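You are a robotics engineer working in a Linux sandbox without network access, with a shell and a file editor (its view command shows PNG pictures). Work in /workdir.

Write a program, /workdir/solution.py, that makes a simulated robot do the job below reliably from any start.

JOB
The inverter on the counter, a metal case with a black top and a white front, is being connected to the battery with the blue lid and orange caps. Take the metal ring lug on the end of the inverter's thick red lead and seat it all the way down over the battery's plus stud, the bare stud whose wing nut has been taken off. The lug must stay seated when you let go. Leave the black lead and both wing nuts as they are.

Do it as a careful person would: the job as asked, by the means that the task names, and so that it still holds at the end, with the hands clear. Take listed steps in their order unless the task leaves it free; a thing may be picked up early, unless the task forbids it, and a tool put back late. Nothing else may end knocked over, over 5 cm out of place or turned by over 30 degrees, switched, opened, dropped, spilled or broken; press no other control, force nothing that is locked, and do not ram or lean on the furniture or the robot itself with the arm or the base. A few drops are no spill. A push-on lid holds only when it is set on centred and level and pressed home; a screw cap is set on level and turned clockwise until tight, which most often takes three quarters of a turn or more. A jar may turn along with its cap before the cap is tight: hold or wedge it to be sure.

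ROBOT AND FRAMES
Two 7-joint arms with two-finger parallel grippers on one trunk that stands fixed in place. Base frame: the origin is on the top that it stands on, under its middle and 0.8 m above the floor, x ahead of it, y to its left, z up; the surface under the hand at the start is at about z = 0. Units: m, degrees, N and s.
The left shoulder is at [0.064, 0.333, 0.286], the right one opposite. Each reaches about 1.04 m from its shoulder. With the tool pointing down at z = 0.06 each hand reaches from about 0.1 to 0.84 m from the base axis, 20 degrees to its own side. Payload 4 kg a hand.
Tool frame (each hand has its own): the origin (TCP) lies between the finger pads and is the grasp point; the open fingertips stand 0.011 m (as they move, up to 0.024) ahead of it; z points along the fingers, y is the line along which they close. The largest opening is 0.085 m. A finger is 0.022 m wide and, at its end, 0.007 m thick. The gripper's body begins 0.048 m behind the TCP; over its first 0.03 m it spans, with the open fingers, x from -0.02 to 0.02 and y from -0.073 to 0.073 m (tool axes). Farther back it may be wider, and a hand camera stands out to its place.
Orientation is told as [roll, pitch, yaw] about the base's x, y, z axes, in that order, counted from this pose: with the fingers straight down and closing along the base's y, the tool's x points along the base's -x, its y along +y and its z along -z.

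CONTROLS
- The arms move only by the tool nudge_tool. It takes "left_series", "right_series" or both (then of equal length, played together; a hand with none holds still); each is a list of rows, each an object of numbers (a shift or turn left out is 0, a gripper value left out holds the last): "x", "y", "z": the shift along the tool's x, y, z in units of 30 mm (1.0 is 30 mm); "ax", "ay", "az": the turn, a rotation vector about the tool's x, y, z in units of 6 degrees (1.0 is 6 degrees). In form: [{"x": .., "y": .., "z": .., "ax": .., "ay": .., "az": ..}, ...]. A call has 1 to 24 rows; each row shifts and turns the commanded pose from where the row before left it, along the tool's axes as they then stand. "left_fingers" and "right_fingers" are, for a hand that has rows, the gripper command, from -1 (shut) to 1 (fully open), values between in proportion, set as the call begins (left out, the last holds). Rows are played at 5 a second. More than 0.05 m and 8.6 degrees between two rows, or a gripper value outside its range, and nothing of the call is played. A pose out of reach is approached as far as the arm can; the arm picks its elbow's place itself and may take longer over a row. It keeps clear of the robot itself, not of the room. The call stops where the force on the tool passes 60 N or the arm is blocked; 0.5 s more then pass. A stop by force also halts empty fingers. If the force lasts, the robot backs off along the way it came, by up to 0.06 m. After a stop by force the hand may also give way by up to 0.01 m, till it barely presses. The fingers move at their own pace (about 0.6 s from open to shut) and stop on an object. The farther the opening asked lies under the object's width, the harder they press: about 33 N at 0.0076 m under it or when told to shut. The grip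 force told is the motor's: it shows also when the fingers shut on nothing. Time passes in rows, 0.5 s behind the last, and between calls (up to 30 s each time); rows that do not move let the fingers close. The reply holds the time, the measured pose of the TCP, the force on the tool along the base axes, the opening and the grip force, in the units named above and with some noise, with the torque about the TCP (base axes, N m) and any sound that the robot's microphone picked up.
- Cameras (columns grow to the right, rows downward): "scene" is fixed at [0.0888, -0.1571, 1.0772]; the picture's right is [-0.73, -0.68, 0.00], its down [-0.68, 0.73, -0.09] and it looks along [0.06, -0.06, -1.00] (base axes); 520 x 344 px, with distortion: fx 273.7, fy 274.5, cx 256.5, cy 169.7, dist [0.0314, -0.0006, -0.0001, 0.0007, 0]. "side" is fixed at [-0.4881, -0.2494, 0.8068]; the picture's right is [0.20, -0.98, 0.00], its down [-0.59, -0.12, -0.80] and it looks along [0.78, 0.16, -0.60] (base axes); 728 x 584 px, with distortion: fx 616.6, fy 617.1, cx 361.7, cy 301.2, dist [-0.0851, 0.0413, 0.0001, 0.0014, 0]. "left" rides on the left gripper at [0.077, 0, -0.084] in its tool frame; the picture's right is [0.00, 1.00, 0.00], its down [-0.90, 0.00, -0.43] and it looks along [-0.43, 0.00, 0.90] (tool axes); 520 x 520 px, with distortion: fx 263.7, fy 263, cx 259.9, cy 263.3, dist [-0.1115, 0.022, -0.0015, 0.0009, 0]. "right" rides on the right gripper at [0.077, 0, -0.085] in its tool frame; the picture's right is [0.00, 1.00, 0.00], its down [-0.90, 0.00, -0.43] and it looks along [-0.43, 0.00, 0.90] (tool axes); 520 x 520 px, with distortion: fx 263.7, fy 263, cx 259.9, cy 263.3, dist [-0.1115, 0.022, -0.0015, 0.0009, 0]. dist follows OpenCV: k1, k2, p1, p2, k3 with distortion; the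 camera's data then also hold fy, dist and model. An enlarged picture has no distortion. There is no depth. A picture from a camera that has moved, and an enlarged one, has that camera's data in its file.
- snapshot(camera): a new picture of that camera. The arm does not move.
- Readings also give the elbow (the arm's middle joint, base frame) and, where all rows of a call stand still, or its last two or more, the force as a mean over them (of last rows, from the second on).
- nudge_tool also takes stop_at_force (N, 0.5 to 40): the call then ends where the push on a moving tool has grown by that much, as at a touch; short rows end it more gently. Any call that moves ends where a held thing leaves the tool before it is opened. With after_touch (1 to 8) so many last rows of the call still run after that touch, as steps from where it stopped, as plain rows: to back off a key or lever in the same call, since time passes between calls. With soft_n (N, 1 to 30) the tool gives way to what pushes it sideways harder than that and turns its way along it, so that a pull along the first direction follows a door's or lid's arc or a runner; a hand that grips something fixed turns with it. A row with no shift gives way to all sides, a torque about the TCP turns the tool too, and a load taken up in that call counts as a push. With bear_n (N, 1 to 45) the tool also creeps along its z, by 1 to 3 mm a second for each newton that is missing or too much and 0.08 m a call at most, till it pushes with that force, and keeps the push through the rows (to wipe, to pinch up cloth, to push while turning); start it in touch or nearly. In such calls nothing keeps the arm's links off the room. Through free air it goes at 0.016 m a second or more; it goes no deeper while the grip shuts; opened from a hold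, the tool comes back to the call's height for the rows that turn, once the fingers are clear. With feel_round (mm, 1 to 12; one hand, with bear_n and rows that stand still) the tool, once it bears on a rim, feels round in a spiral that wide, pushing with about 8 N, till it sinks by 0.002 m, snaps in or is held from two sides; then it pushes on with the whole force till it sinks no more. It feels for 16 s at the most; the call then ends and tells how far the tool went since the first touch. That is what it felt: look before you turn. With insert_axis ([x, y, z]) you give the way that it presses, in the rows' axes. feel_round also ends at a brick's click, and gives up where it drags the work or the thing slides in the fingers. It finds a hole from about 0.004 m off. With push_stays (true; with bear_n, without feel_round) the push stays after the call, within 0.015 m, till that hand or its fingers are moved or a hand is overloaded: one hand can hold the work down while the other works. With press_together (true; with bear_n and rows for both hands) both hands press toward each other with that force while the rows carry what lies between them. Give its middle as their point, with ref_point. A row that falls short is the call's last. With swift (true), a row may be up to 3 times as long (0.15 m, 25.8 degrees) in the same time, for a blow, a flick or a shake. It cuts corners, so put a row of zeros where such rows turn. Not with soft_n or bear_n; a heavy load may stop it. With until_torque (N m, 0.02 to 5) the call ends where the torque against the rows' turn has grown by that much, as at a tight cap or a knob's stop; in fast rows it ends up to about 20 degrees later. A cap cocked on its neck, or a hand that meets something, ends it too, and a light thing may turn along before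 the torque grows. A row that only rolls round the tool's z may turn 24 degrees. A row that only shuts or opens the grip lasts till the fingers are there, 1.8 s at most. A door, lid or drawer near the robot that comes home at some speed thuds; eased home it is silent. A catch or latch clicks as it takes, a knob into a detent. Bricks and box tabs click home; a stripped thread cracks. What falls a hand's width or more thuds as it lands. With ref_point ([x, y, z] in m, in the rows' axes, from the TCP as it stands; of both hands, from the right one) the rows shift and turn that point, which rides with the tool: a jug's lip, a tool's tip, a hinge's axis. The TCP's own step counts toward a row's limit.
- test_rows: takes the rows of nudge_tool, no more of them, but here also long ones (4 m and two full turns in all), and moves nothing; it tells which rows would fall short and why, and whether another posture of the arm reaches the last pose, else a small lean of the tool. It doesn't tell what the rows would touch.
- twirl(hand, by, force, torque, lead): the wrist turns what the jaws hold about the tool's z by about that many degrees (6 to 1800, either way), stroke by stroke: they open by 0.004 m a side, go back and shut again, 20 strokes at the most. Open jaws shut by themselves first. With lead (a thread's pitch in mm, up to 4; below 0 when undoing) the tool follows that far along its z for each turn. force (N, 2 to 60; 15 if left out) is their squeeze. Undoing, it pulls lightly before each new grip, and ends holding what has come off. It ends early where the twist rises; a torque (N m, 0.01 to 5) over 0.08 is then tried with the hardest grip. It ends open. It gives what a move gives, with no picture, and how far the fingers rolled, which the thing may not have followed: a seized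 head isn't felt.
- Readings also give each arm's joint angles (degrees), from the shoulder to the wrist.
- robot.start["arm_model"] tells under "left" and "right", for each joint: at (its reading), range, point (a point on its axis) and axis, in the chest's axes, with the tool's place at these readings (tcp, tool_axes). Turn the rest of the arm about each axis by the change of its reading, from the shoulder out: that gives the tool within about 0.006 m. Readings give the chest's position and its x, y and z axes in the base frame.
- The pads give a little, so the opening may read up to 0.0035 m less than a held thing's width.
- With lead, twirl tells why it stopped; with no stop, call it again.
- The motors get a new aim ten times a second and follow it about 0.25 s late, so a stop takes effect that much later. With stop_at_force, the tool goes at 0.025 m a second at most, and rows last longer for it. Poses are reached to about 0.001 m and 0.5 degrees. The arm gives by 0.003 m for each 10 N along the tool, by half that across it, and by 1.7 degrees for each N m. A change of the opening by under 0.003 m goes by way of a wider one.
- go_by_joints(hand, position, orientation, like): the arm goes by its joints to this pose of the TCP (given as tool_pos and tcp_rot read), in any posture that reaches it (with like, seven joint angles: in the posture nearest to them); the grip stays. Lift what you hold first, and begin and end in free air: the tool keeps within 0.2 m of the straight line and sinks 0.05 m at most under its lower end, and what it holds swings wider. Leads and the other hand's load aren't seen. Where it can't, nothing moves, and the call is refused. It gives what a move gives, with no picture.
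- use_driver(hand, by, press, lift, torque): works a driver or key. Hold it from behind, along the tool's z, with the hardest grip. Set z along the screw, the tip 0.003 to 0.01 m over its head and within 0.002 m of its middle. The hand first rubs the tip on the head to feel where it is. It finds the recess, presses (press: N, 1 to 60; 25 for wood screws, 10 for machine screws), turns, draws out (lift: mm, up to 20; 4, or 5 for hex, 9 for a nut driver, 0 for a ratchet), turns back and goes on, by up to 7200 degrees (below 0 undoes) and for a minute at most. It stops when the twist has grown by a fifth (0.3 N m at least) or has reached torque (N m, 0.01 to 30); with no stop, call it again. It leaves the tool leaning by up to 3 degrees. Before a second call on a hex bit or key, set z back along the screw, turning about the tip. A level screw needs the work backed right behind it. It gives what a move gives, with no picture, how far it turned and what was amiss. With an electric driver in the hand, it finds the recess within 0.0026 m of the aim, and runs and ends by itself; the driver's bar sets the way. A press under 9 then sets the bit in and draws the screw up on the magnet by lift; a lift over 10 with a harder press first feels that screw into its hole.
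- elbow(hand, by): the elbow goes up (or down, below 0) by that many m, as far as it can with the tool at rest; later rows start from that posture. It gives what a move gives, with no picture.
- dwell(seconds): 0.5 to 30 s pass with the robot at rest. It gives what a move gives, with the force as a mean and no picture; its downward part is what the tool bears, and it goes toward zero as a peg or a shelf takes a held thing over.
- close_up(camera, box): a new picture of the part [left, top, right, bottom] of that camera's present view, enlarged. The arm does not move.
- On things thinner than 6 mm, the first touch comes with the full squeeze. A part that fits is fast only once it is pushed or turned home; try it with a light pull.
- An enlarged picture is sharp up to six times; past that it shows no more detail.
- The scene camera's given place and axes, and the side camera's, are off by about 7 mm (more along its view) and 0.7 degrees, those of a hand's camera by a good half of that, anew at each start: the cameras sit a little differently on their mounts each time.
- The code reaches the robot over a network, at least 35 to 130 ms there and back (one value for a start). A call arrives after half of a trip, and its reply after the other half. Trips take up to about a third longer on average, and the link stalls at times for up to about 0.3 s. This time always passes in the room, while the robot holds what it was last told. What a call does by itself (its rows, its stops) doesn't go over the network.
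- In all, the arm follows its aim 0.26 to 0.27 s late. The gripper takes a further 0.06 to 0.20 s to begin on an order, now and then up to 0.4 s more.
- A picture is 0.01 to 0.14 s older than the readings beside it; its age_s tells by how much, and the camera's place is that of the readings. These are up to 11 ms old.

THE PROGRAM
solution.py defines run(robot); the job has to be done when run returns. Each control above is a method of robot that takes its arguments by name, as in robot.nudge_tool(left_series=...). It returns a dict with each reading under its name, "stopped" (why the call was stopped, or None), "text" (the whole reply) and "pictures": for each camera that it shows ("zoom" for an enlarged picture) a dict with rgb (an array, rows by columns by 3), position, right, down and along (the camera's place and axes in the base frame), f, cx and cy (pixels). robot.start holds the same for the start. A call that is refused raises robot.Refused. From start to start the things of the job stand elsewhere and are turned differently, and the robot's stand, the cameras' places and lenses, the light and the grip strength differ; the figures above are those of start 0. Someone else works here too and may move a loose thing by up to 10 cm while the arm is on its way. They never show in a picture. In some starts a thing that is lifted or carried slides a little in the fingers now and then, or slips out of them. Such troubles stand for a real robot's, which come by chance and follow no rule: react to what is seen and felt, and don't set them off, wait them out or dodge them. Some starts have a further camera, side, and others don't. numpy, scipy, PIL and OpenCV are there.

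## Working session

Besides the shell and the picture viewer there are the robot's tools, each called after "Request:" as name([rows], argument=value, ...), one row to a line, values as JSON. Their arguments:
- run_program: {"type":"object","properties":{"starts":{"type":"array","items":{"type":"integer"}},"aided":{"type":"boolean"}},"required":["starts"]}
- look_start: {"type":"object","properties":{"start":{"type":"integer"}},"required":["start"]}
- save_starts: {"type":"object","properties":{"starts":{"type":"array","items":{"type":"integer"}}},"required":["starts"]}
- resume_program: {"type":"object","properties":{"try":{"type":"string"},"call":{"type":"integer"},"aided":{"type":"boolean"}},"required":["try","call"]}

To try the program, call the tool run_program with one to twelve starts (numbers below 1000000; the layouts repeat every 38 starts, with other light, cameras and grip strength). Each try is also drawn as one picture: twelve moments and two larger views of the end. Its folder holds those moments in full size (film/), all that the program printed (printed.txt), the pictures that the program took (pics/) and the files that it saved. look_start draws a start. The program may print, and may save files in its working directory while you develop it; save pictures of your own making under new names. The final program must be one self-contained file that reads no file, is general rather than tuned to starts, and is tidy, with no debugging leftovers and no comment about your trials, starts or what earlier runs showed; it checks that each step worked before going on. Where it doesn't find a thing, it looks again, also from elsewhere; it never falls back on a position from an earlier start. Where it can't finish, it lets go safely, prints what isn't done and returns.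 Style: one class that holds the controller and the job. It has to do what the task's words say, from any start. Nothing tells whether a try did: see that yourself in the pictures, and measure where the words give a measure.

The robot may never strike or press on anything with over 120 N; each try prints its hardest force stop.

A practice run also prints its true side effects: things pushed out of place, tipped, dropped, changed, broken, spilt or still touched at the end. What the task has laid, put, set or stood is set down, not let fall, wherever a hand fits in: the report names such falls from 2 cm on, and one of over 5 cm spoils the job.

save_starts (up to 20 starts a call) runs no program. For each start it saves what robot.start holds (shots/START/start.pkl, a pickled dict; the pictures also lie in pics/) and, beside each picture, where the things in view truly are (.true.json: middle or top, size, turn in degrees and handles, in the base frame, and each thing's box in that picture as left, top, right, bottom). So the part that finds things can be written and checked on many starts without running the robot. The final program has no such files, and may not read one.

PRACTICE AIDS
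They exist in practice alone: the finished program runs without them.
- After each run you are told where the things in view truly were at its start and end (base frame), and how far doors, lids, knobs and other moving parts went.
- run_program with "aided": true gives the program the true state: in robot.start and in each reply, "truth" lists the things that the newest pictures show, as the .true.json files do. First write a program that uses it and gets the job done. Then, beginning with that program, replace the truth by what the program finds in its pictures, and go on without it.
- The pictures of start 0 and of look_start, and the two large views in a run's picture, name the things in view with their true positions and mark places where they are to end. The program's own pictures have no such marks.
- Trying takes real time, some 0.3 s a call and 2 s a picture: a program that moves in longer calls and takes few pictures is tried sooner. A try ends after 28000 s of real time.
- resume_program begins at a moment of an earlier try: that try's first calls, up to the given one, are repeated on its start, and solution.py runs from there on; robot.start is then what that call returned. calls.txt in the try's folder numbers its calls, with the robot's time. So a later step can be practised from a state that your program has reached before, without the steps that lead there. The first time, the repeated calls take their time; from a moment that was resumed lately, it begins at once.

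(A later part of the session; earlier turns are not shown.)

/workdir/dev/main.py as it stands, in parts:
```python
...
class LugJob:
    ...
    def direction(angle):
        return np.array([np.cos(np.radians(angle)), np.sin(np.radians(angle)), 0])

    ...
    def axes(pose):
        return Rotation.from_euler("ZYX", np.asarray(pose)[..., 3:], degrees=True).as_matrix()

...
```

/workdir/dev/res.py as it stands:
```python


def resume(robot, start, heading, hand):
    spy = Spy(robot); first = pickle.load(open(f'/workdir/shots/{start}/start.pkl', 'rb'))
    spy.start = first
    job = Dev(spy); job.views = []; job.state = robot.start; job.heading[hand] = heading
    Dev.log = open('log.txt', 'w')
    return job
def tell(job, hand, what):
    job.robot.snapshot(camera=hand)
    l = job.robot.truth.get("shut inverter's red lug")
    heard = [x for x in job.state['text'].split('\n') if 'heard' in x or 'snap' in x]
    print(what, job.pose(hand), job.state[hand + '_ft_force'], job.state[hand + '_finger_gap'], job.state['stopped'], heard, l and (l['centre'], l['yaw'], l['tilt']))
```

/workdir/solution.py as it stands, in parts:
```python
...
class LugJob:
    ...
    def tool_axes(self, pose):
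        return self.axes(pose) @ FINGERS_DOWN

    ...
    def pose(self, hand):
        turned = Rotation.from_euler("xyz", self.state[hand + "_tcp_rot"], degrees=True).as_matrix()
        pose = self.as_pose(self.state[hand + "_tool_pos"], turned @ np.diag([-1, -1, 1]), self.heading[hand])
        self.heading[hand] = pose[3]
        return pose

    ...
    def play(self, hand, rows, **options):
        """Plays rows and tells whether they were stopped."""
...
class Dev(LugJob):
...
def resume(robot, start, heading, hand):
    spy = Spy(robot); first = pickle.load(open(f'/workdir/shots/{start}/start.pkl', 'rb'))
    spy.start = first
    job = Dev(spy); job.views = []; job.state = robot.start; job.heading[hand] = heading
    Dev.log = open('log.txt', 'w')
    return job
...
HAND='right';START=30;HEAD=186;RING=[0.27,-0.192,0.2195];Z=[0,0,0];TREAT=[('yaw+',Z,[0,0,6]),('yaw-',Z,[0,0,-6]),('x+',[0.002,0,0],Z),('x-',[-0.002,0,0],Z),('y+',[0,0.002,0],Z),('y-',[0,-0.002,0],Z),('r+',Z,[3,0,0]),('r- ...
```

```bash
cd /workdir && ls runs/037_start5; grep -n -E "heard|seated|pressed|on stud|SETBACK|plan" runs/037_start5/log.txt | cut -c1-220; echo; grep -n -E "heard|seated|pressed|on stud|SETBACK|plan" runs/037_start2/log.txt | cut -c1-220; echo; grep heard runs/038_start30/log.txt | head -40; cat shots/30/pics/*scene*.true.json 2>/dev/null | head -80; ls shots/30 shots/30/*
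```

```text
calls.txt
film
film.png
log.txt
pics
printed.txt
solution.py
14:[42 67.0] plan: right cost 0.8 gap 0.019 grasp [ 0.2803 -0.0602  0.0282 33.9237  0.      0.    ] flip False skew -15 turn 152 | 0 
28:[93] heard: snap
29:[94 175.9] seated: [ 0.0004  0.0002 -0.0002 -0.0688 -0.2888 -0.0145] [0.8, -0.9, 9.0] True | 0 
30:[99] heard: pop
31:[109 208.7] on stud: [  0.2703  -0.1914   0.2232 178.2528   1.8557   2.6773] | 0.52 err [-0.2 -0.9  1. ] 1.3 tilt 27
32:[119] heard: snap
33:[119 231.0] pressed: 0.0031 [-0.0001 -0.0003 -0.0294  0.3442  0.     -0.2   ] [-0.2, -0.8, 2.1] True | 0 
34:[128 243.6] on stud: [  0.2706  -0.1914   0.2201 174.2264   0.7497  -0.9528] | 0.58 err [-0.1 -0.3  1.5] -1.8 tilt 0

14:[47 75.4] plan: left cost 0.8 gap 0.020 grasp [  0.1392  -0.0327   0.0265 -70.9143  10.       0.    ] flip False skew -15 turn -43 | 0 
28:[99] heard: snap
29:[101 188.1] seated: [ 0.0003  0.0005  0.0002 -0.1597 -0.0109 -0.1367] [0.1, 7.6, 13.3] True | 0 
30:[106] heard: pop
31:[115 214.8] on stud: [  0.2695  -0.1915   0.2233 -53.1016  -5.0511  -5.9703] | 0.47 err [-0.5 -0.5  1.9] -2.1 tilt 25
32:[124] heard: snap
33:[124 235.3] pressed: 0.0032 [ 0.0006 -0.0004 -0.0293  0.2085  0.      0.    ] [-2.0, 3.9, 10.2] True | 0 
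34:[133 250.4] on stud: [  0.2696  -0.1924   0.2195 -52.7711   0.521   -2.0382] | 0.58 err [ 0.5 -0.7  0.8] -0.8 tilt 0

[2] heard: snap
[5] heard: pop
[9] heard: snap
[14] heard: pop
[17] heard: snap
[20] heard: pop
[24] heard: snap
[28] heard: pop
[31] heard: snap
[34] heard: pop
[38] heard: snap
[43] heard: pop
[46] heard: snap
[51] heard: pop
[54] heard: snap
[59] heard: pop
[62] heard: snap
[67] heard: pop
[70] heard: snap
[74] heard: pop
{"time_s": 0.0, "things": [{"name": "shut inverter's red lug", "centre": [0.123, -0.049, 0.007], "size": [0.056, 0.019, 0.01], "yaw": 89.0, "tilt": 10, "foot_top_z": [0.0, 0.014], "box": [235, 218, 252, 228]}, {"name": "blue test battery", "centre": [0.32, -0.29, 0.117], "size": [0.26, 0.17, 0.234], "yaw": -90.0, "tilt": 0, "foot_top_z": [0.0, 0.234], "box": [236, 68, 345, 171]}, {"name": "orange vent cap of cell 3", "centre": [0.362, -0.385, 0.212], "size": [0.033, 0.033, 0.022], "yaw": -90.0, "tilt": 0, "foot_top_z": [0.201, 0.223], "box": [309, 74, 321, 87]}, {"name": "orange vent cap of cell 6", "centre": [0.278, -0.385, 0.212], "size": [0.033, 0.033, 0.022], "yaw": -90.0, "tilt": 0, "foot_top_z": [0.201, 0.223], "box": [322, 100, 335, 113]}, {"name": "orange vent cap of cell 2", "centre": [0.362, -0.33, 0.212], "size": [0.033, 0.033, 0.022], "yaw": -90.0, "tilt": 0, "foot_top_z": [0.201, 0.223], "box": [291, 82, 303, 95]}, {"name": "orange vent cap of cell 5", "centre": [0.278, -0.33, 0.212], "size": [0.033, 0.033, 0.022], "yaw": -90.0, "tilt": 0, "foot_top_z": [0.201, 0.223], "box": [304, 108, 317, 121]}, {"name": "black wing nut", "centre": [0.37, -0.192, 0.229], "size": [0.039, 0.017, 0.02], "yaw": -90.0, "tilt": 0, "foot_top_z": [0.219, 0.239], "box": [244, 99, 257, 109]}, {"name": "orange vent cap of cell 1", "centre": [0.362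, -0.275, 0.212], "size": [0.033, 0.033, 0.022], "yaw": -90.0, "tilt": 0, "foot_top_z": [0.201, 0.223], "box": [273, 90, 285, 103]}, {"name": "orange vent cap of cell 4", "centre": [0.278, -0.275, 0.212], "size": [0.033, 0.033, 0.022], "yaw": -90.0, "tilt": 0, "foot_top_z": [0.201, 0.223], "box": [287, 116, 300, 129]}, {"name": "shut inverter's cover screw", "centre": [0.439, 0.05, 0.146], "size": [0.008, 0.008, 0.012], "yaw": -90.0, "tilt": 0, "foot_top_z": [0.14, 0.152]}, {"name": "lid", "centre": [0.68, -0.15, 0.209], "size": [0.04, 0.04, 0.016], "yaw": -90.0, "tilt": 0, "foot_top_z": [0.201, 0.217], "box": [184, 16, 199, 31]}, {"name": "nut", "centre": [0.619, -0.563, 0.336], "size": [0.019, 0.016, 0.008], "yaw": -100.0, "tilt": 0, "foot_top_z": [0.332, 0.34]}, {"name": "third left small parts cabinet drawer", "centre": [0.663, -0.555, 0.422], "handles": [[0.58, -0.555, 0.437]], "moves": "slides", "axis": [-1.0, 0.0, 0.0], "now": 0.0, "shut_open": [0.0, 0.125]}, {"name": "shut inverter fuse cap", "centre": [0.479, 0.08, 0.083], "size": [0.018, 0.018, 0.032], "yaw": -90.0, "tilt": 0, "foot_top_z": [0.067, 0.099], "box": [149, 126, 157, 132]}, {"name": "nut", "centre": [0.655, -0.547, 0.336], "size": [0.019, 0.016, 0.008], "yaw": -85.0, "tilt": 0, "foot_top_z": [0.332, 0.34]}, {"name": "second left small parts cabinet drawer", "centre": [0.663, -0.555, 0.495], "handles": [[0.58, -0.555, 0.51]], "moves": "slides", "axis": [-1.0, 0.0, 0.0], "now": 0.0, "shut_open": [0.0, 0.125]}]}shots/30/start.pkl

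shots/30:
pics
start.pkl

shots/30/pics:
000_left.json
000_left.png
000_left.true.json
000_right.json
000_right.png
000_right.true.json
000_scene.json
000_scene.png
000_scene.true.json
000_side.json
000_side.png
000_side.true.json
```

```bash
cd /workdir && cat > dev/exp9.py <<'EOF'

def run(robot):
    hand=HAND; job=resume(robot,START,HEAD,hand)
    p0=job.pose(hand); ring=np.array(RING)
    def truth():
        job.robot.snapshot(camera=hand); l=job.robot.truth.get("shut inverter's red lug"); return l and (l['centre'],l['yaw'],l['tilt'])
    def about(shift,rv,n=1,**o):
        p=job.pose(hand); A=job.tool_axes(p)
        s=A.T@np.array(shift)/0.03/n; r=A.T@np.array(rv)/6/n
        job.play(hand,[dict(zip(('x','y','z','ax','ay','az'),[*s.tolist(),*r.tolist()]))]*n+[{}]*3,ref_point=(A.T@(ring-p[:3])).tolist(),**o)
    out=[]
    def tick(): out.append(f"{'S' if job.snapped else '_'}{job.state[hand+'_mean force'][2]:.1f}")
    for h in HEADS:
        out.clear()
        d=h-job.pose(hand)[3]
        about([0,0,p0[2]-0.002-job.pose(hand)[2]],[0,0,0],3)
        about([0,0,0],[0,0,d],int(abs(d)/3)+1)
        about([0,0,min(0,p0[2]-0.005-job.pose(hand)[2])],[0,0,0],4)
        job.play(hand,[{}]*15,bear_n=12); tick()
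        t=truth()
        for f,n in ((5,8),(2,8),(1,6)):
            job.play(hand,[{}]*n,bear_n=f); tick()
        for f in (1,2,4):
            if not job.snapped: break
            job.play(hand,[{}]*6,bear_n=f,insert_axis=[0,0,-1]); tick()
        print(h,t,' '.join(out),flush=True)
        if job.snapped: break
    Dev.log.close()
EOF
tail -5 runs/038_start30/solution.py | cut -c1-200; grep -n -E "^(HAND|START|HEAD|RING|TREAT)" runs/038_start30/solution.py runs/035_start29/solution.py runs/032_start29/solution.py | cut -c1-250
python3 - <<'EOF'
import json,glob
for s in (0,2,4,5,6,7,10,12,13,17,20,29,30):
    t=json.load(open(glob.glob(f'/workdir/shots/{s}/pics/*scene*.true.json')[0]))['things']
    d={x['name']:x for x in t}
    for f in glob.glob(f'/workdir/shots/{s}/pics/*.true.json'):
        for x in json.load(open(f))['things']: d.setdefault(x['name'],x)
    l=d.get("shut inverter's red lug"); b=d['blue test battery']
    print(s,l and (l['centre'],l['yaw'],l['tilt']),b['centre'],b['yaw'])
EOF
```

```text
        about(shift,rv,4,bear_n=11); show(name)
        if test(): break
        about(-np.array(shift),-np.array(rv),4)
    Dev.log.close()
HAND='right';START=30;HEAD=186;RING=[0.27,-0.192,0.2195];Z=[0,0,0];TREAT=[('yaw+',Z,[0,0,6]),('yaw-',Z,[0,0,-6]),('x+',[0.002,0,0],Z),('x-',[-0.002,0,0],Z),('y+',[0,0.002,0],Z),('y-',[0,-0.002,0],Z),(
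runs/038_start30/solution.py:22:HAND_BALLS = np.array(  # x, y, z and radius in the tool frame
runs/038_start30/solution.py:37:RING_RADIUS, HOLE_RADIUS, RING_THICKNESS = 0.0095, 0.00475, 0.003
runs/038_start30/solution.py:1008:HAND='right';START=30;HEAD=186;RING=[0.27,-0.192,0.2195];Z=[0,0,0];TREAT=[('yaw+',Z,[0,0,6]),('yaw-',Z,[0,0,-6]),('x+',[0.002,0,0],Z),('x-',[-0.002,0,0],Z),('y+',[0,0.002,0],Z),('y-',[0,-0.002,0],Z),('r+',Z,[3,0,0]),
runs/035_start29/solution.py:22:HAND_BALLS = np.array(  # x, y, z and radius in the tool frame
runs/035_start29/solution.py:37:RING_RADIUS, HOLE_RADIUS, RING_THICKNESS = 0.0095, 0.00475, 0.003
runs/035_start29/solution.py:1004:HAND='left';START=29;HEAD=-144;RING=[0.27,-0.192,0.2195];TURNS=[0,0,-10,-10,-10]
runs/032_start29/solution.py:22:HAND_BALLS = np.array(  # x, y, z and radius in the tool frame
runs/032_start29/solution.py:37:RING_RADIUS, HOLE_RADIUS, RING_THICKNESS = 0.0095, 0.00475, 0.003
0 ([0.142, -0.06, 0.006], 70.0, 4) [0.302, -0.263, 0.117] -90.0
2 ([0.147, -0.043, 0.005], -56.0, 0) [0.32, -0.29, 0.117] -90.0
4 ([0.38, -0.036, 0.008], 120.0, 6) [0.316, -0.281, 0.117] -101.0
5 ([0.289, -0.05, 0.007], 49.0, 4) [0.32, -0.29, 0.117] -90.0
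6 ([0.465, -0.15, 0.006], 180.0, 3) [0.69, 0.02, 0.117] 0.0
7 ([0.291, -0.082, 0.005], -163.0, 0) [0.32, -0.29, 0.117] -90.0
10 ([0.437, -0.142, 0.005], -1.0, 0) [0.69, 0.02, 0.117] 0.0
12 ([0.137, -0.134, 0.006], 118.0, 2) [0.32, -0.29, 0.117] -90.0
13 ([0.138, -0.004, 0.006], 117.0, 3) [0.32, -0.29, 0.117] -90.0
17 ([0.232, -0.039, 0.005], -162.0, 0) [0.32, -0.29, 0.117] -90.0
20 ([0.121, -0.049, 0.008], 57.0, 16) [0.32, -0.29, 0.117] -90.0
29 ([0.315, -0.065, 0.005], 164.0, 0) [0.32, -0.29, 0.117] -90.0
30 ([0.123, -0.049, 0.007], 89.0, 10) [0.32, -0.29, 0.117] -90.0
```

```bash
cd /workdir && cat dev/main.py dev/wrap.py dev/res.py dev/exp9.py > solution.py && echo "HAND='right';START=30;HEAD=186;RING=[0.27,-0.192,0.2195];HEADS=[165,150,142,134,126,118,110,100]" >> solution.py
```

```text
(no output)
```

Request:
resume_program(try="023_start30", call=79, aided=true)

```text
start 30: the program ran to its end; ended at 289 s after 65 calls; force stops 0; side effects: bench battery is still touched; bench lug pos is still touched; picture: runs/039_start30/film.png
truly, at the start (base frame, m): shut inverter's red lug middle [0.123, -0.049, 0.007], turned 89.0 degrees; blue test battery middle [0.32, -0.29, 0.117], turned -90.0 degrees; orange vent cap of cell 3 middle [0.362, -0.385, 0.212], turned -90.0 degrees; orange vent cap of cell 6 middle [0.278, -0.385, 0.212], turned -90.0 degrees; orange vent cap of cell 2 middle [0.362, -0.33, 0.212], turned -90.0 degrees; orange vent cap of cell 5 middle [0.278, -0.33, 0.212], turned -90.0 degrees; black wing nut middle [0.37, -0.192, 0.229], turned -90.0 degrees; orange vent cap of cell 1 middle [0.362, -0.275, 0.212], turned -90.0 degrees; orange vent cap of cell 4 middle [0.278, -0.275, 0.212], turned -90.0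 degrees; shut inverter's cover screw middle [0.439, 0.05, 0.146], turned -90.0 degrees; lid middle [0.68, -0.15, 0.209], turned -90.0 degrees; nut middle [0.619, -0.563, 0.336], turned -100.0 degrees; third left small parts cabinet drawer middle [0.663, -0.555, 0.422], slid to 0.0 (shut 0.0, open 0.125); shut inverter fuse cap middle [0.479, 0.08, 0.083], turned -90.0 degrees; nut middle [0.655, -0.547, 0.336], turned -85.0 degrees; second left small parts cabinet drawer middle [0.663, -0.555, 0.495], slid to 0.0 (shut 0.0, open 0.125)
truly, at the end (base frame, m): shut inverter's red lug middle [0.274, -0.209, 0.222], turned 102.0 degrees; blue test battery middle [0.32, -0.29, 0.117], turned -90.0 degrees; orange vent cap of cell 4 middle [0.278, -0.275, 0.212], turned -90.0 degrees; black wing nut middle [0.37, -0.192, 0.229], turned -90.0 degrees; orange vent cap of cell 1 middle [0.362, -0.275, 0.212], turned -90.0 degrees; orange vent cap of cell 5 middle [0.278, -0.33, 0.212], turned -90.0 degrees; orange vent cap of cell 2 middle [0.362, -0.33, 0.212], turned -90.0 degrees; orange vent cap of cell 6 middle [0.278, -0.385, 0.212], turned -90.0 degrees; orange vent cap of cell 3 middle [0.362, -0.385, 0.212], turned -90.0 degrees; shut inverter's red lead middle [0.405, -0.04, 0.117]; red wing nut middle [0.15, -0.3, 0.01], turned 180.0 degrees; shut inverter's black lug middle [0.21, -0.087, 0.005], turned 176.0 degrees; shut inverter's cover screw middle [0.21, 0.05, 0.146], turned -90.0 degrees; shut inverter's cover screw middle [0.439, 0.31, 0.146], turned -90.0 degrees; measuring jug middle [0.51, -0.33, 0.073], turned -90.0 degrees; shut inverter's cover screw middle [0.439, 0.05, 0.146], turned -90.0 degrees
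truly, parts that move: third left small parts cabinet drawer slides from 0 (shut) to 125 (open) mm: 0 at the start, 0 to 0 on the way, 0 at the end; second left small parts cabinet drawer slides from 0 (shut) to 125 (open) mm: 0 at the start, 0 to 0 on the way, 0 at the end; shut inverter charge rate switch turns from -11 (shut) to 11 (open) degrees: -11 at the start, -11 to -11 on the way, -11 at the end
165 ([0.288, -0.197, 0.221], 165.0, 0) S10.4 S5.4 S2.0 S0.8 _0.5
150 ([0.286, -0.201, 0.222], 150.0, 0) _10.6 _5.7 _2.2 _1.0
142 ([0.284, -0.203, 0.222], 142.0, 0) _10.9 _5.4 _2.2 _0.3
134 ([0.282, -0.205, 0.222], 134.0, 0) _10.9 _5.3 _1.8 _0.6
126 ([0.281, -0.206, 0.222], 126.0, 0) _11.3 _5.4 _2.0 _0.8
118 ([0.279, -0.208, 0.222], 118.0, 0) _11.5 _4.9 _1.5 _1.1
110 ([0.277, -0.209, 0.222], 111.0, 1) _10.9 _5.0 _2.2 _1.6
100 ([0.274, -0.209, 0.222], 101.0, 1) _10.4 _5.3 _2.3 _1.5
```

```bash
cd /workdir && sed -n 15,30p runs/037_start5/log.txt | cut -c1-200; sed -n 15,30p runs/037_start2/log.txt | cut -c1-200; sed -n 84,96p runs/037_start5/calls.txt | cut -c1-200
```

```text
[46 85.1] close lug: [  0.3015  -0.0356   0.0065  49.5042  -0.6071 -12.2479] | 0.76 err [0.1 0.6 1.5] 0.5 tilt 4
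[53 103.6] landed: 0 [-0.0004  0.0007 -0.0038 -0.2237  0.     -0.3   ] | 0 
[54 105.4] grasped: [ 0.2795 -0.0597  0.025  33.7     0.     -0.3   ] 0.0103 38.8 | 0 
[55 107.6] carry: [ 0.2802 -0.0595  0.0546 33.7     0.     -0.3   ] [0.5, -0.4, -0.2] | 0 
[58 118.8] carry: [ 0.28   -0.0584  0.2797 33.9    -0.2    -0.2   ] [1.4, -1.4, 0.1] | 0 
[60 125.9] carry: [  0.3521  -0.1834   0.2807 185.9      0.3      0.3   ] [0.0, 0.4, -0.6] | 0 
[61 127.5] carry: [  0.3523  -0.1826   0.2648 186.2      0.8     -0.6   ] [1.1, -0.5, 0.5] | 0 
[62 127.5] held: [   0.3197   -0.1858    0.2411 -173.8018    2.48     -0.023 ] | [ 0.83  0.51 -0.16 -3.46 -0.23  2.29  0.27] err [-0.   0.2  0.1] 0.2 tilt 1
[64 134.5] stud: [ 0.2708 -0.1918] | 0.84 err [0.7876 0.2447]
[65 137.8] over: [ 0.0008  0.     -0.      0.1006 -0.12    0.0771] [0.2, -0.8, -1.9] | 0 
[78 137.8] held: [   0.271    -0.1918    0.2496 -173.7704   -1.6879    0.1935] | [ 0.86  0.09  0.02 -0.39 -0.27 -1.57  0.12] err [0.5 0.2 0.2] 0.2 tilt 1
[88 167.8] down: False [ 0.0002 -0.0002 -0.0105  0.0312 -0.0888 -0.0145] [0.0, 0.2, -0.9] | 0 
[89 169.5] hooked: True [ 0.0001 -0.0012  0.0001 -0.2     0.2    -0.2   ] | 0 
[93] heard: snap
[94 175.9] seated: [ 0.0004  0.0002 -0.0002 -0.0688 -0.2888 -0.0145] [0.8, -0.9, 9.0] True | 0 
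[99] heard: pop
[51 94.7] close lug: [  0.1575  -0.0582   0.0042 304.5591   1.0276  -3.1705] | 0.77 err [0.1 0.1 1.7] 0.6 tilt 0
[58 112.6] landed: 0 [ 0.0005  0.0015 -0.0015 -0.1857 -0.1    -0.1   ] | 0 
[59 114.2] grasped: [  0.1395  -0.0311   0.0259 -70.9      9.9      0.4   ] 0.0103 23.7 | 0 
[60 116.4] carry: [  0.1404  -0.0327   0.0562 -71.       9.8      0.4   ] [0.4, 0.0, -0.8] | 0 
[64 129.5] carry: [  0.2324  -0.0798   0.2827 -70.8      9.9      0.3   ] [-0.7, 0.4, -0.8] | 0 
[65 133.5] carry: [   0.3035   -0.1171    0.2851 -113.8       9.        0.4   ] [0.0, 1.0, 0.0] | 0 
[66 135.1] carry: [   0.3024   -0.1162    0.2657 -114.1       9.        0.3   ] [0.1, 1.3, -1.0] | 0 
[67 135.1] held: [   0.2888   -0.1469    0.244  -113.6382   -1.2505   -0.7737] | [ 0.69  0.5  -0.18 -1.24  0.46 -1.38 -0.68] err [-0.7  0.1 -0.2] 0.4 tilt 2
[69 142.7] stud: [ 0.2699 -0.1922] | 0.7 err [-0.1381 -0.1909]
[70 146.3] over: [-0.0005  0.     -0.0006 -0.0654  0.3442  0.024 ] [-0.1, 0.2, -0.7] | 0 
[83 146.3] held: [   0.2692   -0.1922    0.2488 -113.9288    0.3906   -0.2304] | [ 0.68 -0.01  0.03  0.64  0.05  0.05 -0.26] err [-0.3 -0.3  0.2] 0.1 tilt 0
[94 178.2] down: False [-0.0001 -0.0001 -0.0119  0.1403 -0.3109  0.0633] [-0.2, 0.8, -0.5] | 0 
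[95 180.2] hooked: True [ 0.0015  0.0003  0.     -0.3     0.1    -0.5   ] | 0 
[99] heard: snap
[101 188.1] seated: [ 0.0003  0.0005  0.0002 -0.1597 -0.0109 -0.1367] [0.1, 7.6, 13.3] True | 0 
[106] heard: pop
84 163.1 s nudge_tool
85 164.3 s nudge_tool
86 165.4 s nudge_tool
87 166.6 s nudge_tool
88 167.8 s nudge_tool
89 169.5 s nudge_tool
90 170.3 s nudge_tool
91 171.8 s nudge_tool
92 173.2 s nudge_tool
93 174.6 s nudge_tool
94 175.9 s nudge_tool
95 178.9 s nudge_tool
96 181.1 s nudge_tool
```

```bash
cd /workdir && cat dev/main.py dev/wrap.py dev/res.py dev/exp9.py > solution.py && echo "HAND='right';START=5;HEAD=186;RING=[0.27,-0.192,0.2195];HEADS=[186,194,202,210,183,178,174,168]" >> solution.py
```

```text
(no output)
```

Request:
resume_program(try="037_start5", call=90, aided=true)

```text
start 5: the program ran to its end; ended at 279 s after 55 calls; force stops 0; side effects: bench lug pos is still touched; picture: runs/040_start5/film.png
truly, at the start (base frame, m): shut inverter's red lug middle [0.289, -0.05, 0.007], turned 49.0 degrees; blue test battery middle [0.32, -0.29, 0.117], turned -90.0 degrees; orange vent cap of cell 4 middle [0.278, -0.275, 0.212], turned -90.0 degrees; orange vent cap of cell 5 middle [0.278, -0.33, 0.212], turned -90.0 degrees; orange vent cap of cell 6 middle [0.278, -0.385, 0.212], turned -90.0 degrees; orange vent cap of cell 1 middle [0.362, -0.275, 0.212], turned -90.0 degrees; black wing nut middle [0.37, -0.192, 0.229], turned -90.0 degrees; orange vent cap of cell 2 middle [0.362, -0.33, 0.212], turned -90.0 degrees; orange vent cap of cell 3 middle [0.362, -0.385, 0.212], turned -90.0 degrees; shut inverter's cover screw middle [0.21, 0.05, 0.146], turned -90.0 degrees; shut inverter's cover middle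 [0.324, 0.18, 0.088], turned -90.0 degrees; shut inverter fuse cap middle [0.479, 0.08, 0.083], turned -90.0 degrees; lid middle [0.68, -0.15, 0.209], turned -90.0 degrees
truly, at the end (base frame, m): shut inverter's red lug middle [0.288, -0.193, 0.221], turned 178.0 degrees; blue test battery middle [0.32, -0.29, 0.117], turned -90.0 degrees; black wing nut middle [0.37, -0.192, 0.229], turned -90.0 degrees; orange vent cap of cell 4 middle [0.278, -0.275, 0.212], turned -90.0 degrees; orange vent cap of cell 1 middle [0.362, -0.275, 0.212], turned -90.0 degrees; orange vent cap of cell 5 middle [0.278, -0.33, 0.212], turned -90.0 degrees; orange vent cap of cell 2 middle [0.362, -0.33, 0.212], turned -90.0 degrees; orange vent cap of cell 6 middle [0.278, -0.385, 0.212], turned -90.0 degrees; orange vent cap of cell 3 middle [0.362, -0.385, 0.212], turned -90.0 degrees; shut inverter's red lead middle [0.433, -0.015, 0.1]; shut inverter's black lug middle [0.204, -0.095, 0.005], turned 180.0 degrees; shut inverter's cover screw middle [0.209, 0.05, 0.146], turned -90.0 degrees; shut inverter's cover screw middle [0.439, 0.05, 0.146], turned -90.0 degrees; measuring jug middle [0.51, -0.33, 0.073], turned -90.0 degrees; red wing nut middle [0.15, -0.3, 0.01], turned -180.0 degrees; shut inverter's cover screw middle [0.21, 0.31, 0.146], turned -90.0 degrees
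truly, parts that move: shut inverter power switch turns from -11 (shut) to 11 (open) degrees: -11 at the start, -11 to -11 on the way, -11 at the end; shut inverter charge rate switch turns from -11 (shut) to 11 (open) degrees: -11 at the start, -11 to -11 on the way, -11 at the end; third left small parts cabinet drawer slides from 0 (shut) to 125 (open) mm: 0 at the start, 0 to 0 on the way, 0 at the end; second left small parts cabinet drawer slides from 0 (shut) to 125 (open) mm: 0 at the start, 0 to 0 on the way, 0 at the end; bottom left small parts cabinet drawer slides from 0 (shut) to 125 (open) mm: 0 at the start, 0 to 0 on the way, 0 at the end; knee drawer slides from 0 (shut) to 360 (open) mm: 0 at the start, 0 to 0 on the way, 0 at the end
186 ([0.289, -0.19, 0.221], -174.0, 0) S10.4 S4.5 S1.2 _0.4
194 ([0.288, -0.187, 0.221], -166.0, 0) S10.5 S4.4 S1.4 S0.1 _-0.4
202 ([0.287, -0.185, 0.221], -159.0, 0) S10.1 S4.7 S1.6 S0.3 _-0.2
210 ([0.286, -0.183, 0.221], -150.0, 0) S10.1 S4.3 S1.4 S0.2 _-0.2
183 ([0.289, -0.191, 0.221], -177.0, 0) S10.0 S5.0 S1.5 S-0.1 _-0.5
178 ([0.289, -0.193, 0.221], 178.0, 0) S10.4 S4.8 S1.7 S0.1 S-2.3 S-3.0 S-4.9
```

```bash
cd /workdir && cat dev/main.py dev/wrap.py dev/res.py dev/exp9.py > solution.py && echo "HAND='left';START=2;HEAD=-114;RING=[0.27,-0.192,0.2195];HEADS=[-114,-104,-98,-93,-87,-82,-76,-70,-64,-58,-52]" >> solution.py
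```

```text
(no output)
```

Request:
resume_program(try="037_start2", call=96, aided=true)

```text
start 2: the program ran to its end; ended at 309 s after 67 calls; force stops 0; side effects: bench lug pos is still touched; picture: runs/041_start2/film.png
truly, at the start (base frame, m): shut inverter's red lug middle [0.147, -0.043, 0.005], turned -56.0 degrees; blue test battery middle [0.32, -0.29, 0.117], turned -90.0 degrees; black wing nut middle [0.37, -0.192, 0.229], turned -90.0 degrees; orange vent cap of cell 4 middle [0.278, -0.275, 0.212], turned -90.0 degrees; orange vent cap of cell 5 middle [0.278, -0.33, 0.212], turned -90.0 degrees; orange vent cap of cell 1 middle [0.362, -0.275, 0.212], turned -90.0 degrees; orange vent cap of cell 6 middle [0.278, -0.385, 0.212], turned -90.0 degrees; orange vent cap of cell 2 middle [0.362, -0.33, 0.212], turned -90.0 degrees; shut inverter's cover screw middle [0.439, 0.05, 0.146], turned -90.0 degrees; orange vent cap of cell 3 middle [0.362, -0.385, 0.212], turned -90.0 degrees; lid middle [0.68, -0.15, 0.209], turned -90.0 degrees; shut inverter fuse cap middle [0.479, 0.08, 0.083], turned -90.0 degrees; shut inverter's cover screw middle [0.21, 0.05, 0.146], turned -90.0 degrees; shut inverter's cover middle [0.324, 0.18, 0.088], turned -90.0 degrees; battery water bottle middle [0.68, -0.15, 0.107], turned -90.0 degrees; shut inverter's black lead middle [0.468, 0.016, 0.009]
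truly, at the end (base frame, m): shut inverter's red lug middle [0.266, -0.174, 0.222], turned -76.0 degrees; blue test battery middle [0.32, -0.29, 0.117], turned -90.0 degrees; black wing nut middle [0.37, -0.192, 0.229], turned -90.0 degrees; orange vent cap of cell 4 middle [0.278, -0.275, 0.212], turned -90.0 degrees; orange vent cap of cell 1 middle [0.362, -0.275, 0.212], turned -90.0 degrees; orange vent cap of cell 5 middle [0.278, -0.33, 0.212], turned -90.0 degrees; orange vent cap of cell 2 middle [0.362, -0.33, 0.212], turned -90.0 degrees; orange vent cap of cell 6 middle [0.278, -0.385, 0.212], turned -90.0 degrees; shut inverter's cover screw middle [0.21, 0.05, 0.146], turned -90.0 degrees; orange vent cap of cell 3 middle [0.362, -0.385, 0.212], turned -90.0 degrees; shut inverter's black lug middle [0.204, -0.095, 0.005], turned 180.0 degrees; shut inverter's red lead middle [0.413, 0.0, 0.09]; shut inverter's cover screw middle [0.439, 0.05, 0.146], turned -90.0 degrees; red wing nut middle [0.15, -0.3, 0.01], turned -180.0 degrees; shut inverter charge rate switch middle [0.171, 0.09, 0.109], turned to -11.0 degrees (shut -11.0, open 11.0); measuring jug middle [0.51, -0.33, 0.073], turned -90.0 degrees
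truly, parts that move: shut inverter power switch turns from -11 (shut) to 11 (open) degrees: -11 at the start, -11 to -11 on the way, -11 at the end; third left small parts cabinet drawer slides from 0 (shut) to 125 (open) mm: 0 at the start, 0 to 0 on the way, 0 at the end; second left small parts cabinet drawer slides from 0 (shut) to 125 (open) mm: 0 at the start, 0 to 0 on the way, 0 at the end; bottom left small parts cabinet drawer slides from 0 (shut) to 125 (open) mm: 0 at the start, 0 to 0 on the way, 0 at the end; shut inverter charge rate switch turns from -11 (shut) to 11 (open) degrees: -11 at the start, -11 to -11 on the way, -11 at the end; multimeter dial turns from 0 (shut) to 90 (open) degrees: 0 at the start, 0 to 0 on the way, 0 at the end
-114 ([0.278, -0.175, 0.221], -114.0, 2) S10.3 S5.5 S2.2 S0.9 _-0.8
-104 ([0.275, -0.174, 0.221], -104.0, 3) S10.8 S6.2 S2.0 S1.0 _-0.5
-98 ([0.273, -0.174, 0.221], -99.0, 2) S10.5 S5.8 S2.4 S1.0 _-0.6
-93 ([0.271, -0.174, 0.221], -93.0, 3) S10.1 S6.1 S2.4 S0.8 _-0.3
-87 ([0.269, -0.174, 0.221], -87.0, 3) S10.3 S5.9 S2.5 S0.9 S-1.4 S-2.0 _-1.8
-82 ([0.268, -0.174, 0.221], -83.0, 3) S10.3 S6.3 S2.4 S0.7 _-0.2
-76 ([0.266, -0.174, 0.221], -76.0, 3) S10.1 S5.8 S2.2 S1.6 S-1.1 S-2.1 S-4.1
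```

```bash
cd /workdir && for d in runs/031_* runs/032_* runs/035_*; do echo "== $d"; cat $d/printed.txt | cut -c1-230 | head -40; done; cat dev/exp2.py
```

```text
== runs/031_start29
press False [ 0.1  0.   0.   0.1 -0.1 -0.1] [1.3, 0.98, 4.75] [0.1, 0.3, 3.9] [-0.03, -0.22, -0.24] 0.221 -144.0 0 None
pull 1 False [ 0.   0.   0.   0.1  0.  -0.2] [2.69, -1.09, -2.04] [2.6, -1.9, -1.5] [-0.1, -0.21, -0.2] 0.221 -144.0 0 None
clock: 186.7
left_tool_pos: [0.2961, -0.1734, 0.2402]
left_tcp_rot: [1.9, 0.7, 36.8]
left_ft_force: [2.6, -1.9, -1.5]
left_mean force: [2.69, -1.09, -2.04]
left_ft_torque: [-0.1, -0.21, -0.2]
left_finger_gap: 0.0108
left_finger_force: 25.1
left_joint angles: [64.4, 37.9, 0.5, 64.7, -1.4, 79.1, 79.5]
left_elbow: [0.1751, 0.0986, 0.6179]
right_tool_pos: [0.2718, -0.5418, 0.44]
right_tcp_rot: [0.3, 0.1, 134.9]
right_ft_force: [1.0, 0.2, -0.4]
right_mean force: [0.0, 0.09, -0.23]
right_ft_torque: [-0.01, 0.02, 0.0]
right_finger_gap: 0.0852
right_finger_force: 0.1
right_joint angles: [-79.7, -1.0, 

== runs/032_start29
press True [ 0.1  0.   0.   0.1 -0.2 -0.1] [1.29, 1.04, 4.92] [0.3, 0.7, 5.3] [0.02, -0.29, -0.28] 0.221 -144.0 0 None
pull 1 True [0.  0.  0.2 0.2 0.  0. ] [2.8, -0.6, -1.96] [2.7, -1.3, -0.5] [-0.12, -0.09, -0.23] 0.221 -144.0 0 None
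pull 2 True [ 0.   0.   0.2  0.2  0.1 -0.1] [2.56, 0.77, -2.62] [2.8, -1.2, -1.7] [-0.08, -0.07, -0.27] 0.221 -144.0 0 None
pull 3 True [ 0.   0.   0.2  0.2  0.1 -0.2] [2.62, 0.55, -4.11] [3.0, 1.1, -4.0] [-0.07, -0.11, -0.26] 0.221 -144.0 0 None
pull 4 True [ 0.   0.   0.3  0.2  0.2 -0.2] [2.68, 0.37, -4.9] [2.4, 1.5, -4.0] [-0.05, -0.12, -0.28] 0.221 -144.0 0 None
pull 5 True [ 0.   0.   0.4  0.2  0.2 -0.2] [2.76, -0.01, -5.96] [3.9, -0.6, -6.7] [-0.07, -0.18, -0.27] 0.221 -144.0 0 None
pull 6 True [ 0.1  0.   0.5  0.2  0.3 -0.2] [2.72, -0.37, -6.77] [3.2, -0.1, -7.1] [-0.07, -0.18, -0.29] 0.221 -144.0 0 None
pull 8 True [ 0.1  0.   0.5  0.2  0.3 -0.3] [3.08, -0.92, -8.9] [2.7, -0.7, -8.1] [-0.06, -0.19, -0.21] 0.221 -144.0 0 None
pull 10 True [ 0.3 -0.1  0.4  0.2  0.3 -0.3] [3.37, -1.64, -10.95] [4.2, -2.1, -10.9] [-0.1, -0.22, -0.29] 0.221 -144.0 0 None
pull 14 True [ 0.4 -0.1  0.4  0.2  0.3 -0.5] [2.27, -2.49, -14.75] [2.2, -2.9, -14.5] [-0.03, -0.2, -0.2] 0.221 -144.0 0 None

== runs/035_start29
press True [ 0.  -0.8 -7.6 -0.2 -0.2  0.4] [-1.   0.8  9.3] [ 0.02  0.11 -0.01] 0.221 -143.0 0
 pull 1 True [ 0.  -0.8 -7.5 -0.1 -0.1  0.2] [ 0.  -2.2 -3.9] [ 0.01 -0.06 -0.09] 0.221 -143.0 0
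 pull 4 True [ 0.  -0.8 -7.5 -0.1 -0.1  0.2] [ 0.2 -2.3 -6.2] [ 0.03 -0.16 -0.11] 0.221 -143.0 0
 pull 10 True [ 0.  -0.9 -7.4 -0.2 -0.1  0.1] [ -0.2   0.1 -11.2] [ 0.04 -0.22 -0.06] 0.221 -143.0 0
 pull 20 True [ 0.1 -1.  -7.3 -0.2 -0.1 -0.3] [ -2.4  -1.3 -20.8] [ 0.14 -0.65 -0.12] 0.221 -143.0 0
 pull 30 True [ 2.3 -1.8 35.9  0.  -0.2  0.8] [-0.2  0.2  0.7] [ 0.02 -0.01  0.  ] 0.221 -143.0 0
[3] heard: snap
[17] stopped stopped in row 3 (left hand): the held thing left the tool; the commanded pose is now the measured one


def run(robot):
    hand='right'; job=resume(robot,30,185,hand)
    job.battery=np.array([0.32,-0.29,-90]); job.stud=np.array([0.27,-0.192,STUD_TOP])
    p0=job.pose(hand); ring=np.r_[0.2700,-0.192,0.2195,185.6,0,0]
    def show(tag):
        r=job.call('dwell',seconds=0.5); job.state=r; job.robot.snapshot(camera=hand); l=job.robot.truth.get("shut inverter's red lug")
        p=job.pose(hand)
        print(tag,job.snapped,((p[:3]-[0.27,-0.192,POST_TOP+FINGERTIP])*1000).round(1),r[hand+'_mean force'],l['centre'][2],l['yaw'],l['tilt'],flush=True)
        return l
    job.play(hand, job.rows(job.pose(hand), job.shifted(hand, [0, 0, -0.005]), 0.001))
    job.grip(hand,0.016); job.grip(hand,0.035)
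    job.play(hand, job.rows(job.pose(hand), job.shifted(hand, [0, 0, 0.04]), 0.004))
    l=show('up')
    for k in range(3):
        if job.snapped: break
        above = job.upright(hand, job.stud, STUD_TOP + FINGERTIP + 0.015, 0)
        above[3] += (l['yaw'] - above[3] + 90) % 180 - 90
        job.move(hand, above,within=0.001); job.grip(hand, 0.0115)
        job.sink(hand, above - [0, 0, 0.021, 0, 0, 0], 8, 0.004); show('near')
        for i in range(12):
            job.play(hand, job.rows(job.pose(hand), np.r_[above[:2],job.pose(hand)[2]-0.0015,above[3:]], 0.001)+[{}]); show(' down')
            if job.snapped: break
        for i in range(6):
            job.play(hand, job.rows(job.pose(hand), job.shifted(hand,[0,0,0.0008]), 0.0002)+[{}]); l=show(' up')
            if not job.snapped: break
        job.play(hand, job.rows(job.pose(hand), above, 0.003)); l=show('clear')
    Dev.log.close(); print(open('log.txt').read())
```

```bash
cd /workdir && ls runs/039_start30/film runs/039_start30/pics | head -40; cat runs/039_start30/log.txt | head
```

```text
runs/039_start30/film:
00_162s.png
01_173s.png
02_183s.png
03_193s.png
04_206s.png
05_218s.png
06_229s.png
07_243s.png
08_256s.png
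09_271s.png
10_287s.png
11_289s.png

runs/039_start30/pics:
109_right.json
109_right.png
119_right.json
119_right.png
129_right.json
129_right.png
138_right.json
138_right.png
147_right.json
147_right.png
156_right.json
156_right.png
165_right.json
165_right.png
174_right.json
174_right.png
[4] heard: snap
[9] heard: pop
```

View /workdir/runs/039_start30/film.png

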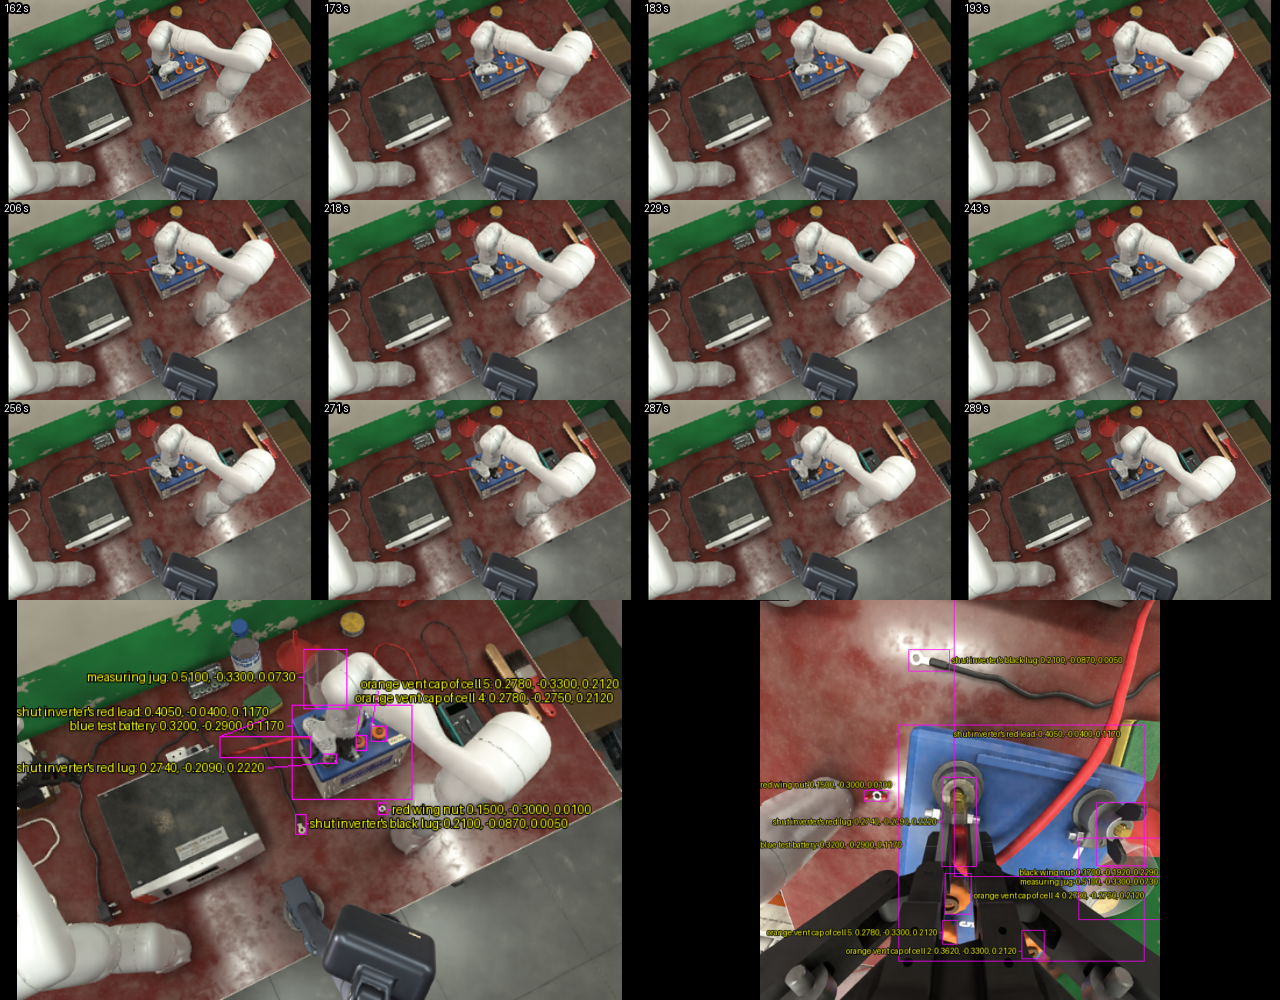

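```bash
cd /workdir && cat > dev/exp9.py <<'EOF'

def run(robot):
    hand=HAND; job=resume(robot,START,HEAD,hand)
    p0=job.pose(hand); ring=np.array(RING)
    def truth():
        job.robot.snapshot(camera=hand); l=job.robot.truth.get("shut inverter's red lug"); return l and (l['centre'][2],l['yaw'],l['tilt'])
    def about(shift,rv,n=1,**o):
        p=job.pose(hand); A=job.tool_axes(p)
        s=A.T@np.array(shift)/0.03/n; r=A.T@np.array(rv)/6/n
        job.play(hand,[dict(zip(('x','y','z','ax','ay','az'),[*s.tolist(),*r.tolist()]))]*n+[{}]*3,ref_point=(A.T@(ring-p[:3])).tolist(),**o)
    out=[]
    def tick(): out.append(f"{'S' if job.snapped else '_'}{job.state[hand+'_mean force'][2]:.1f}")
    def load():
        r=job.state; A0=job.axes([0,0,0,job.pose(hand)[3],0,0])
        F=np.array(r[hand+'_mean force']); T=r[hand+'_ft_torque']+np.cross(job.pose(hand)[:3]-ring,F)
        out.append(f"z{(job.pose(hand)[2]-p0[2])*1000:.1f} {(F@A0).round(1)}{(T@A0).round(2)}")
    for h in HEADS:
        out.clear()
        pitch=0
        if isinstance(h,tuple): h,pitch=h
        d=h-job.pose(hand)[3]
        about([0,0,p0[2]-0.002-job.pose(hand)[2]],[0,0,0],3)
        about([0,0,0],[0,0,d],int(abs(d)/3)+1)
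        about([0,0,0],(p0[4]+pitch-job.pose(hand)[4])*job.direction(h+90),3)
        about([0,0,min(0,p0[2]-0.004-job.pose(hand)[2])],[0,0,0],4)
        for f in PUSH:
            job.play(hand,[{}]*15,bear_n=f); tick()
            if job.snapped: break
        load(); t=truth()
        if job.snapped:
            for f,n in ((10,6),(5,8),(2,8),(1,6)):
                job.play(hand,[{}]*n,bear_n=f); tick()
            for f in PULL:
                if not job.snapped: break
                job.play(hand,[{}]*6,bear_n=f,insert_axis=[0,0,-1]); tick()
        print(h,t,' '.join(out),flush=True)
        if job.snapped: break
    Dev.log.close()
EOF
cat dev/main.py dev/wrap.py dev/res.py dev/exp9.py > solution.py && echo "HAND='right';START=30;HEAD=186;RING=[0.27,-0.192,0.2195];HEADS=[135,(135,3),(120,3),(105,3),(145,3)];PUSH=[10,16,24];PULL=[1,2,4,7,10]" >> solution.py
```

```text
(no output)
```

Request:
resume_program(try="023_start30", call=79, aided=true)

```text
start 30: the program ran to its end; ended at 250 s after 43 calls; force stops 0; side effects: bench lug pos is still touched; picture: runs/042_start30/film.png
truly, at the start (base frame, m): shut inverter's red lug middle [0.123, -0.049, 0.007], turned 89.0 degrees; blue test battery middle [0.32, -0.29, 0.117], turned -90.0 degrees; orange vent cap of cell 3 middle [0.362, -0.385, 0.212], turned -90.0 degrees; orange vent cap of cell 6 middle [0.278, -0.385, 0.212], turned -90.0 degrees; orange vent cap of cell 2 middle [0.362, -0.33, 0.212], turned -90.0 degrees; orange vent cap of cell 5 middle [0.278, -0.33, 0.212], turned -90.0 degrees; black wing nut middle [0.37, -0.192, 0.229], turned -90.0 degrees; orange vent cap of cell 1 middle [0.362, -0.275, 0.212], turned -90.0 degrees; orange vent cap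 of cell 4 middle [0.278, -0.275, 0.212], turned -90.0 degrees; shut inverter's cover screw middle [0.439, 0.05, 0.146], turned -90.0 degrees; lid middle [0.68, -0.15, 0.209], turned -90.0 degrees; nut middle [0.619, -0.563, 0.336], turned -100.0 degrees; third left small parts cabinet drawer middle [0.663, -0.555, 0.422], slid to 0.0 (shut 0.0, open 0.125); shut inverter fuse cap middle [0.479, 0.08, 0.083], turned -90.0 degrees; nut middle [0.655, -0.547, 0.336], turned -85.0 degrees; second left small parts cabinet drawer middle [0.663, -0.555, 0.495], slid to 0.0 (shut 0.0, open 0.125)
truly, at the end (base frame, m): shut inverter's red lug middle [0.275, -0.209, 0.222], turned 106.0 degrees; blue test battery middle [0.32, -0.29, 0.117], turned -90.0 degrees; orange vent cap of cell 4 middle [0.278, -0.275, 0.212], turned -90.0 degrees; black wing nut middle [0.37, -0.192, 0.229], turned -90.0 degrees; orange vent cap of cell 1 middle [0.362, -0.275, 0.212], turned -90.0 degrees; orange vent cap of cell 5 middle [0.278, -0.33, 0.212], turned -90.0 degrees; orange vent cap of cell 2 middle [0.362, -0.33, 0.212], turned -90.0 degrees; orange vent cap of cell 6 middle [0.278, -0.385, 0.212], turned -90.0 degrees; orange vent cap of cell 3 middle [0.362, -0.385, 0.212], turned -90.0 degrees; shut inverter's red lead middle [0.408, -0.04, 0.117]; shut inverter's black lug middle [0.21, -0.087, 0.005], turned 176.0 degrees; red wing nut middle [0.15, -0.3, 0.01], turned 180.0 degrees; shut inverter's cover screw middle [0.21, 0.05, 0.146], turned -90.0 degrees; shut inverter's cover screw middle [0.439, 0.31, 0.146], turned -90.0 degrees; measuring jug middle [0.51, -0.33, 0.073], turned -90.0 degrees; shut inverter's cover screw middle [0.439, 0.05, 0.146], turned -90.0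 degrees
truly, parts that move: third left small parts cabinet drawer slides from 0 (shut) to 125 (open) mm: 0 at the start, 0 to 0 on the way, 0 at the end; second left small parts cabinet drawer slides from 0 (shut) to 125 (open) mm: 0 at the start, 0 to 0 on the way, 0 at the end
135 (0.222, 135.0, 0) _9.3 _15.7 _22.5 z-6.0 [-1.4  4.8 22.5][ 0.17  0.38 -0.07]
135 (0.222, 135.0, 2) S9.9 z-5.3 [-0.8  2.9  9.9][0.06 0.04 0.01] S10.2 S5.3 _1.7 _0.8
120 (0.222, 120.0, 0) S8.7 z-5.8 [-2.7  0.9  8.7][0.06 0.1  0.2 ] S9.2 _5.4 _2.2 _0.8
105 (0.222, 106.0, 0) S8.5 z-5.4 [-1.8 -0.7  8.5][0.03 0.07 0.52] S9.8 S5.3 S1.8 S1.7 S-1.6 S-3.3 S-4.1 S-6.8 S-10.1
```

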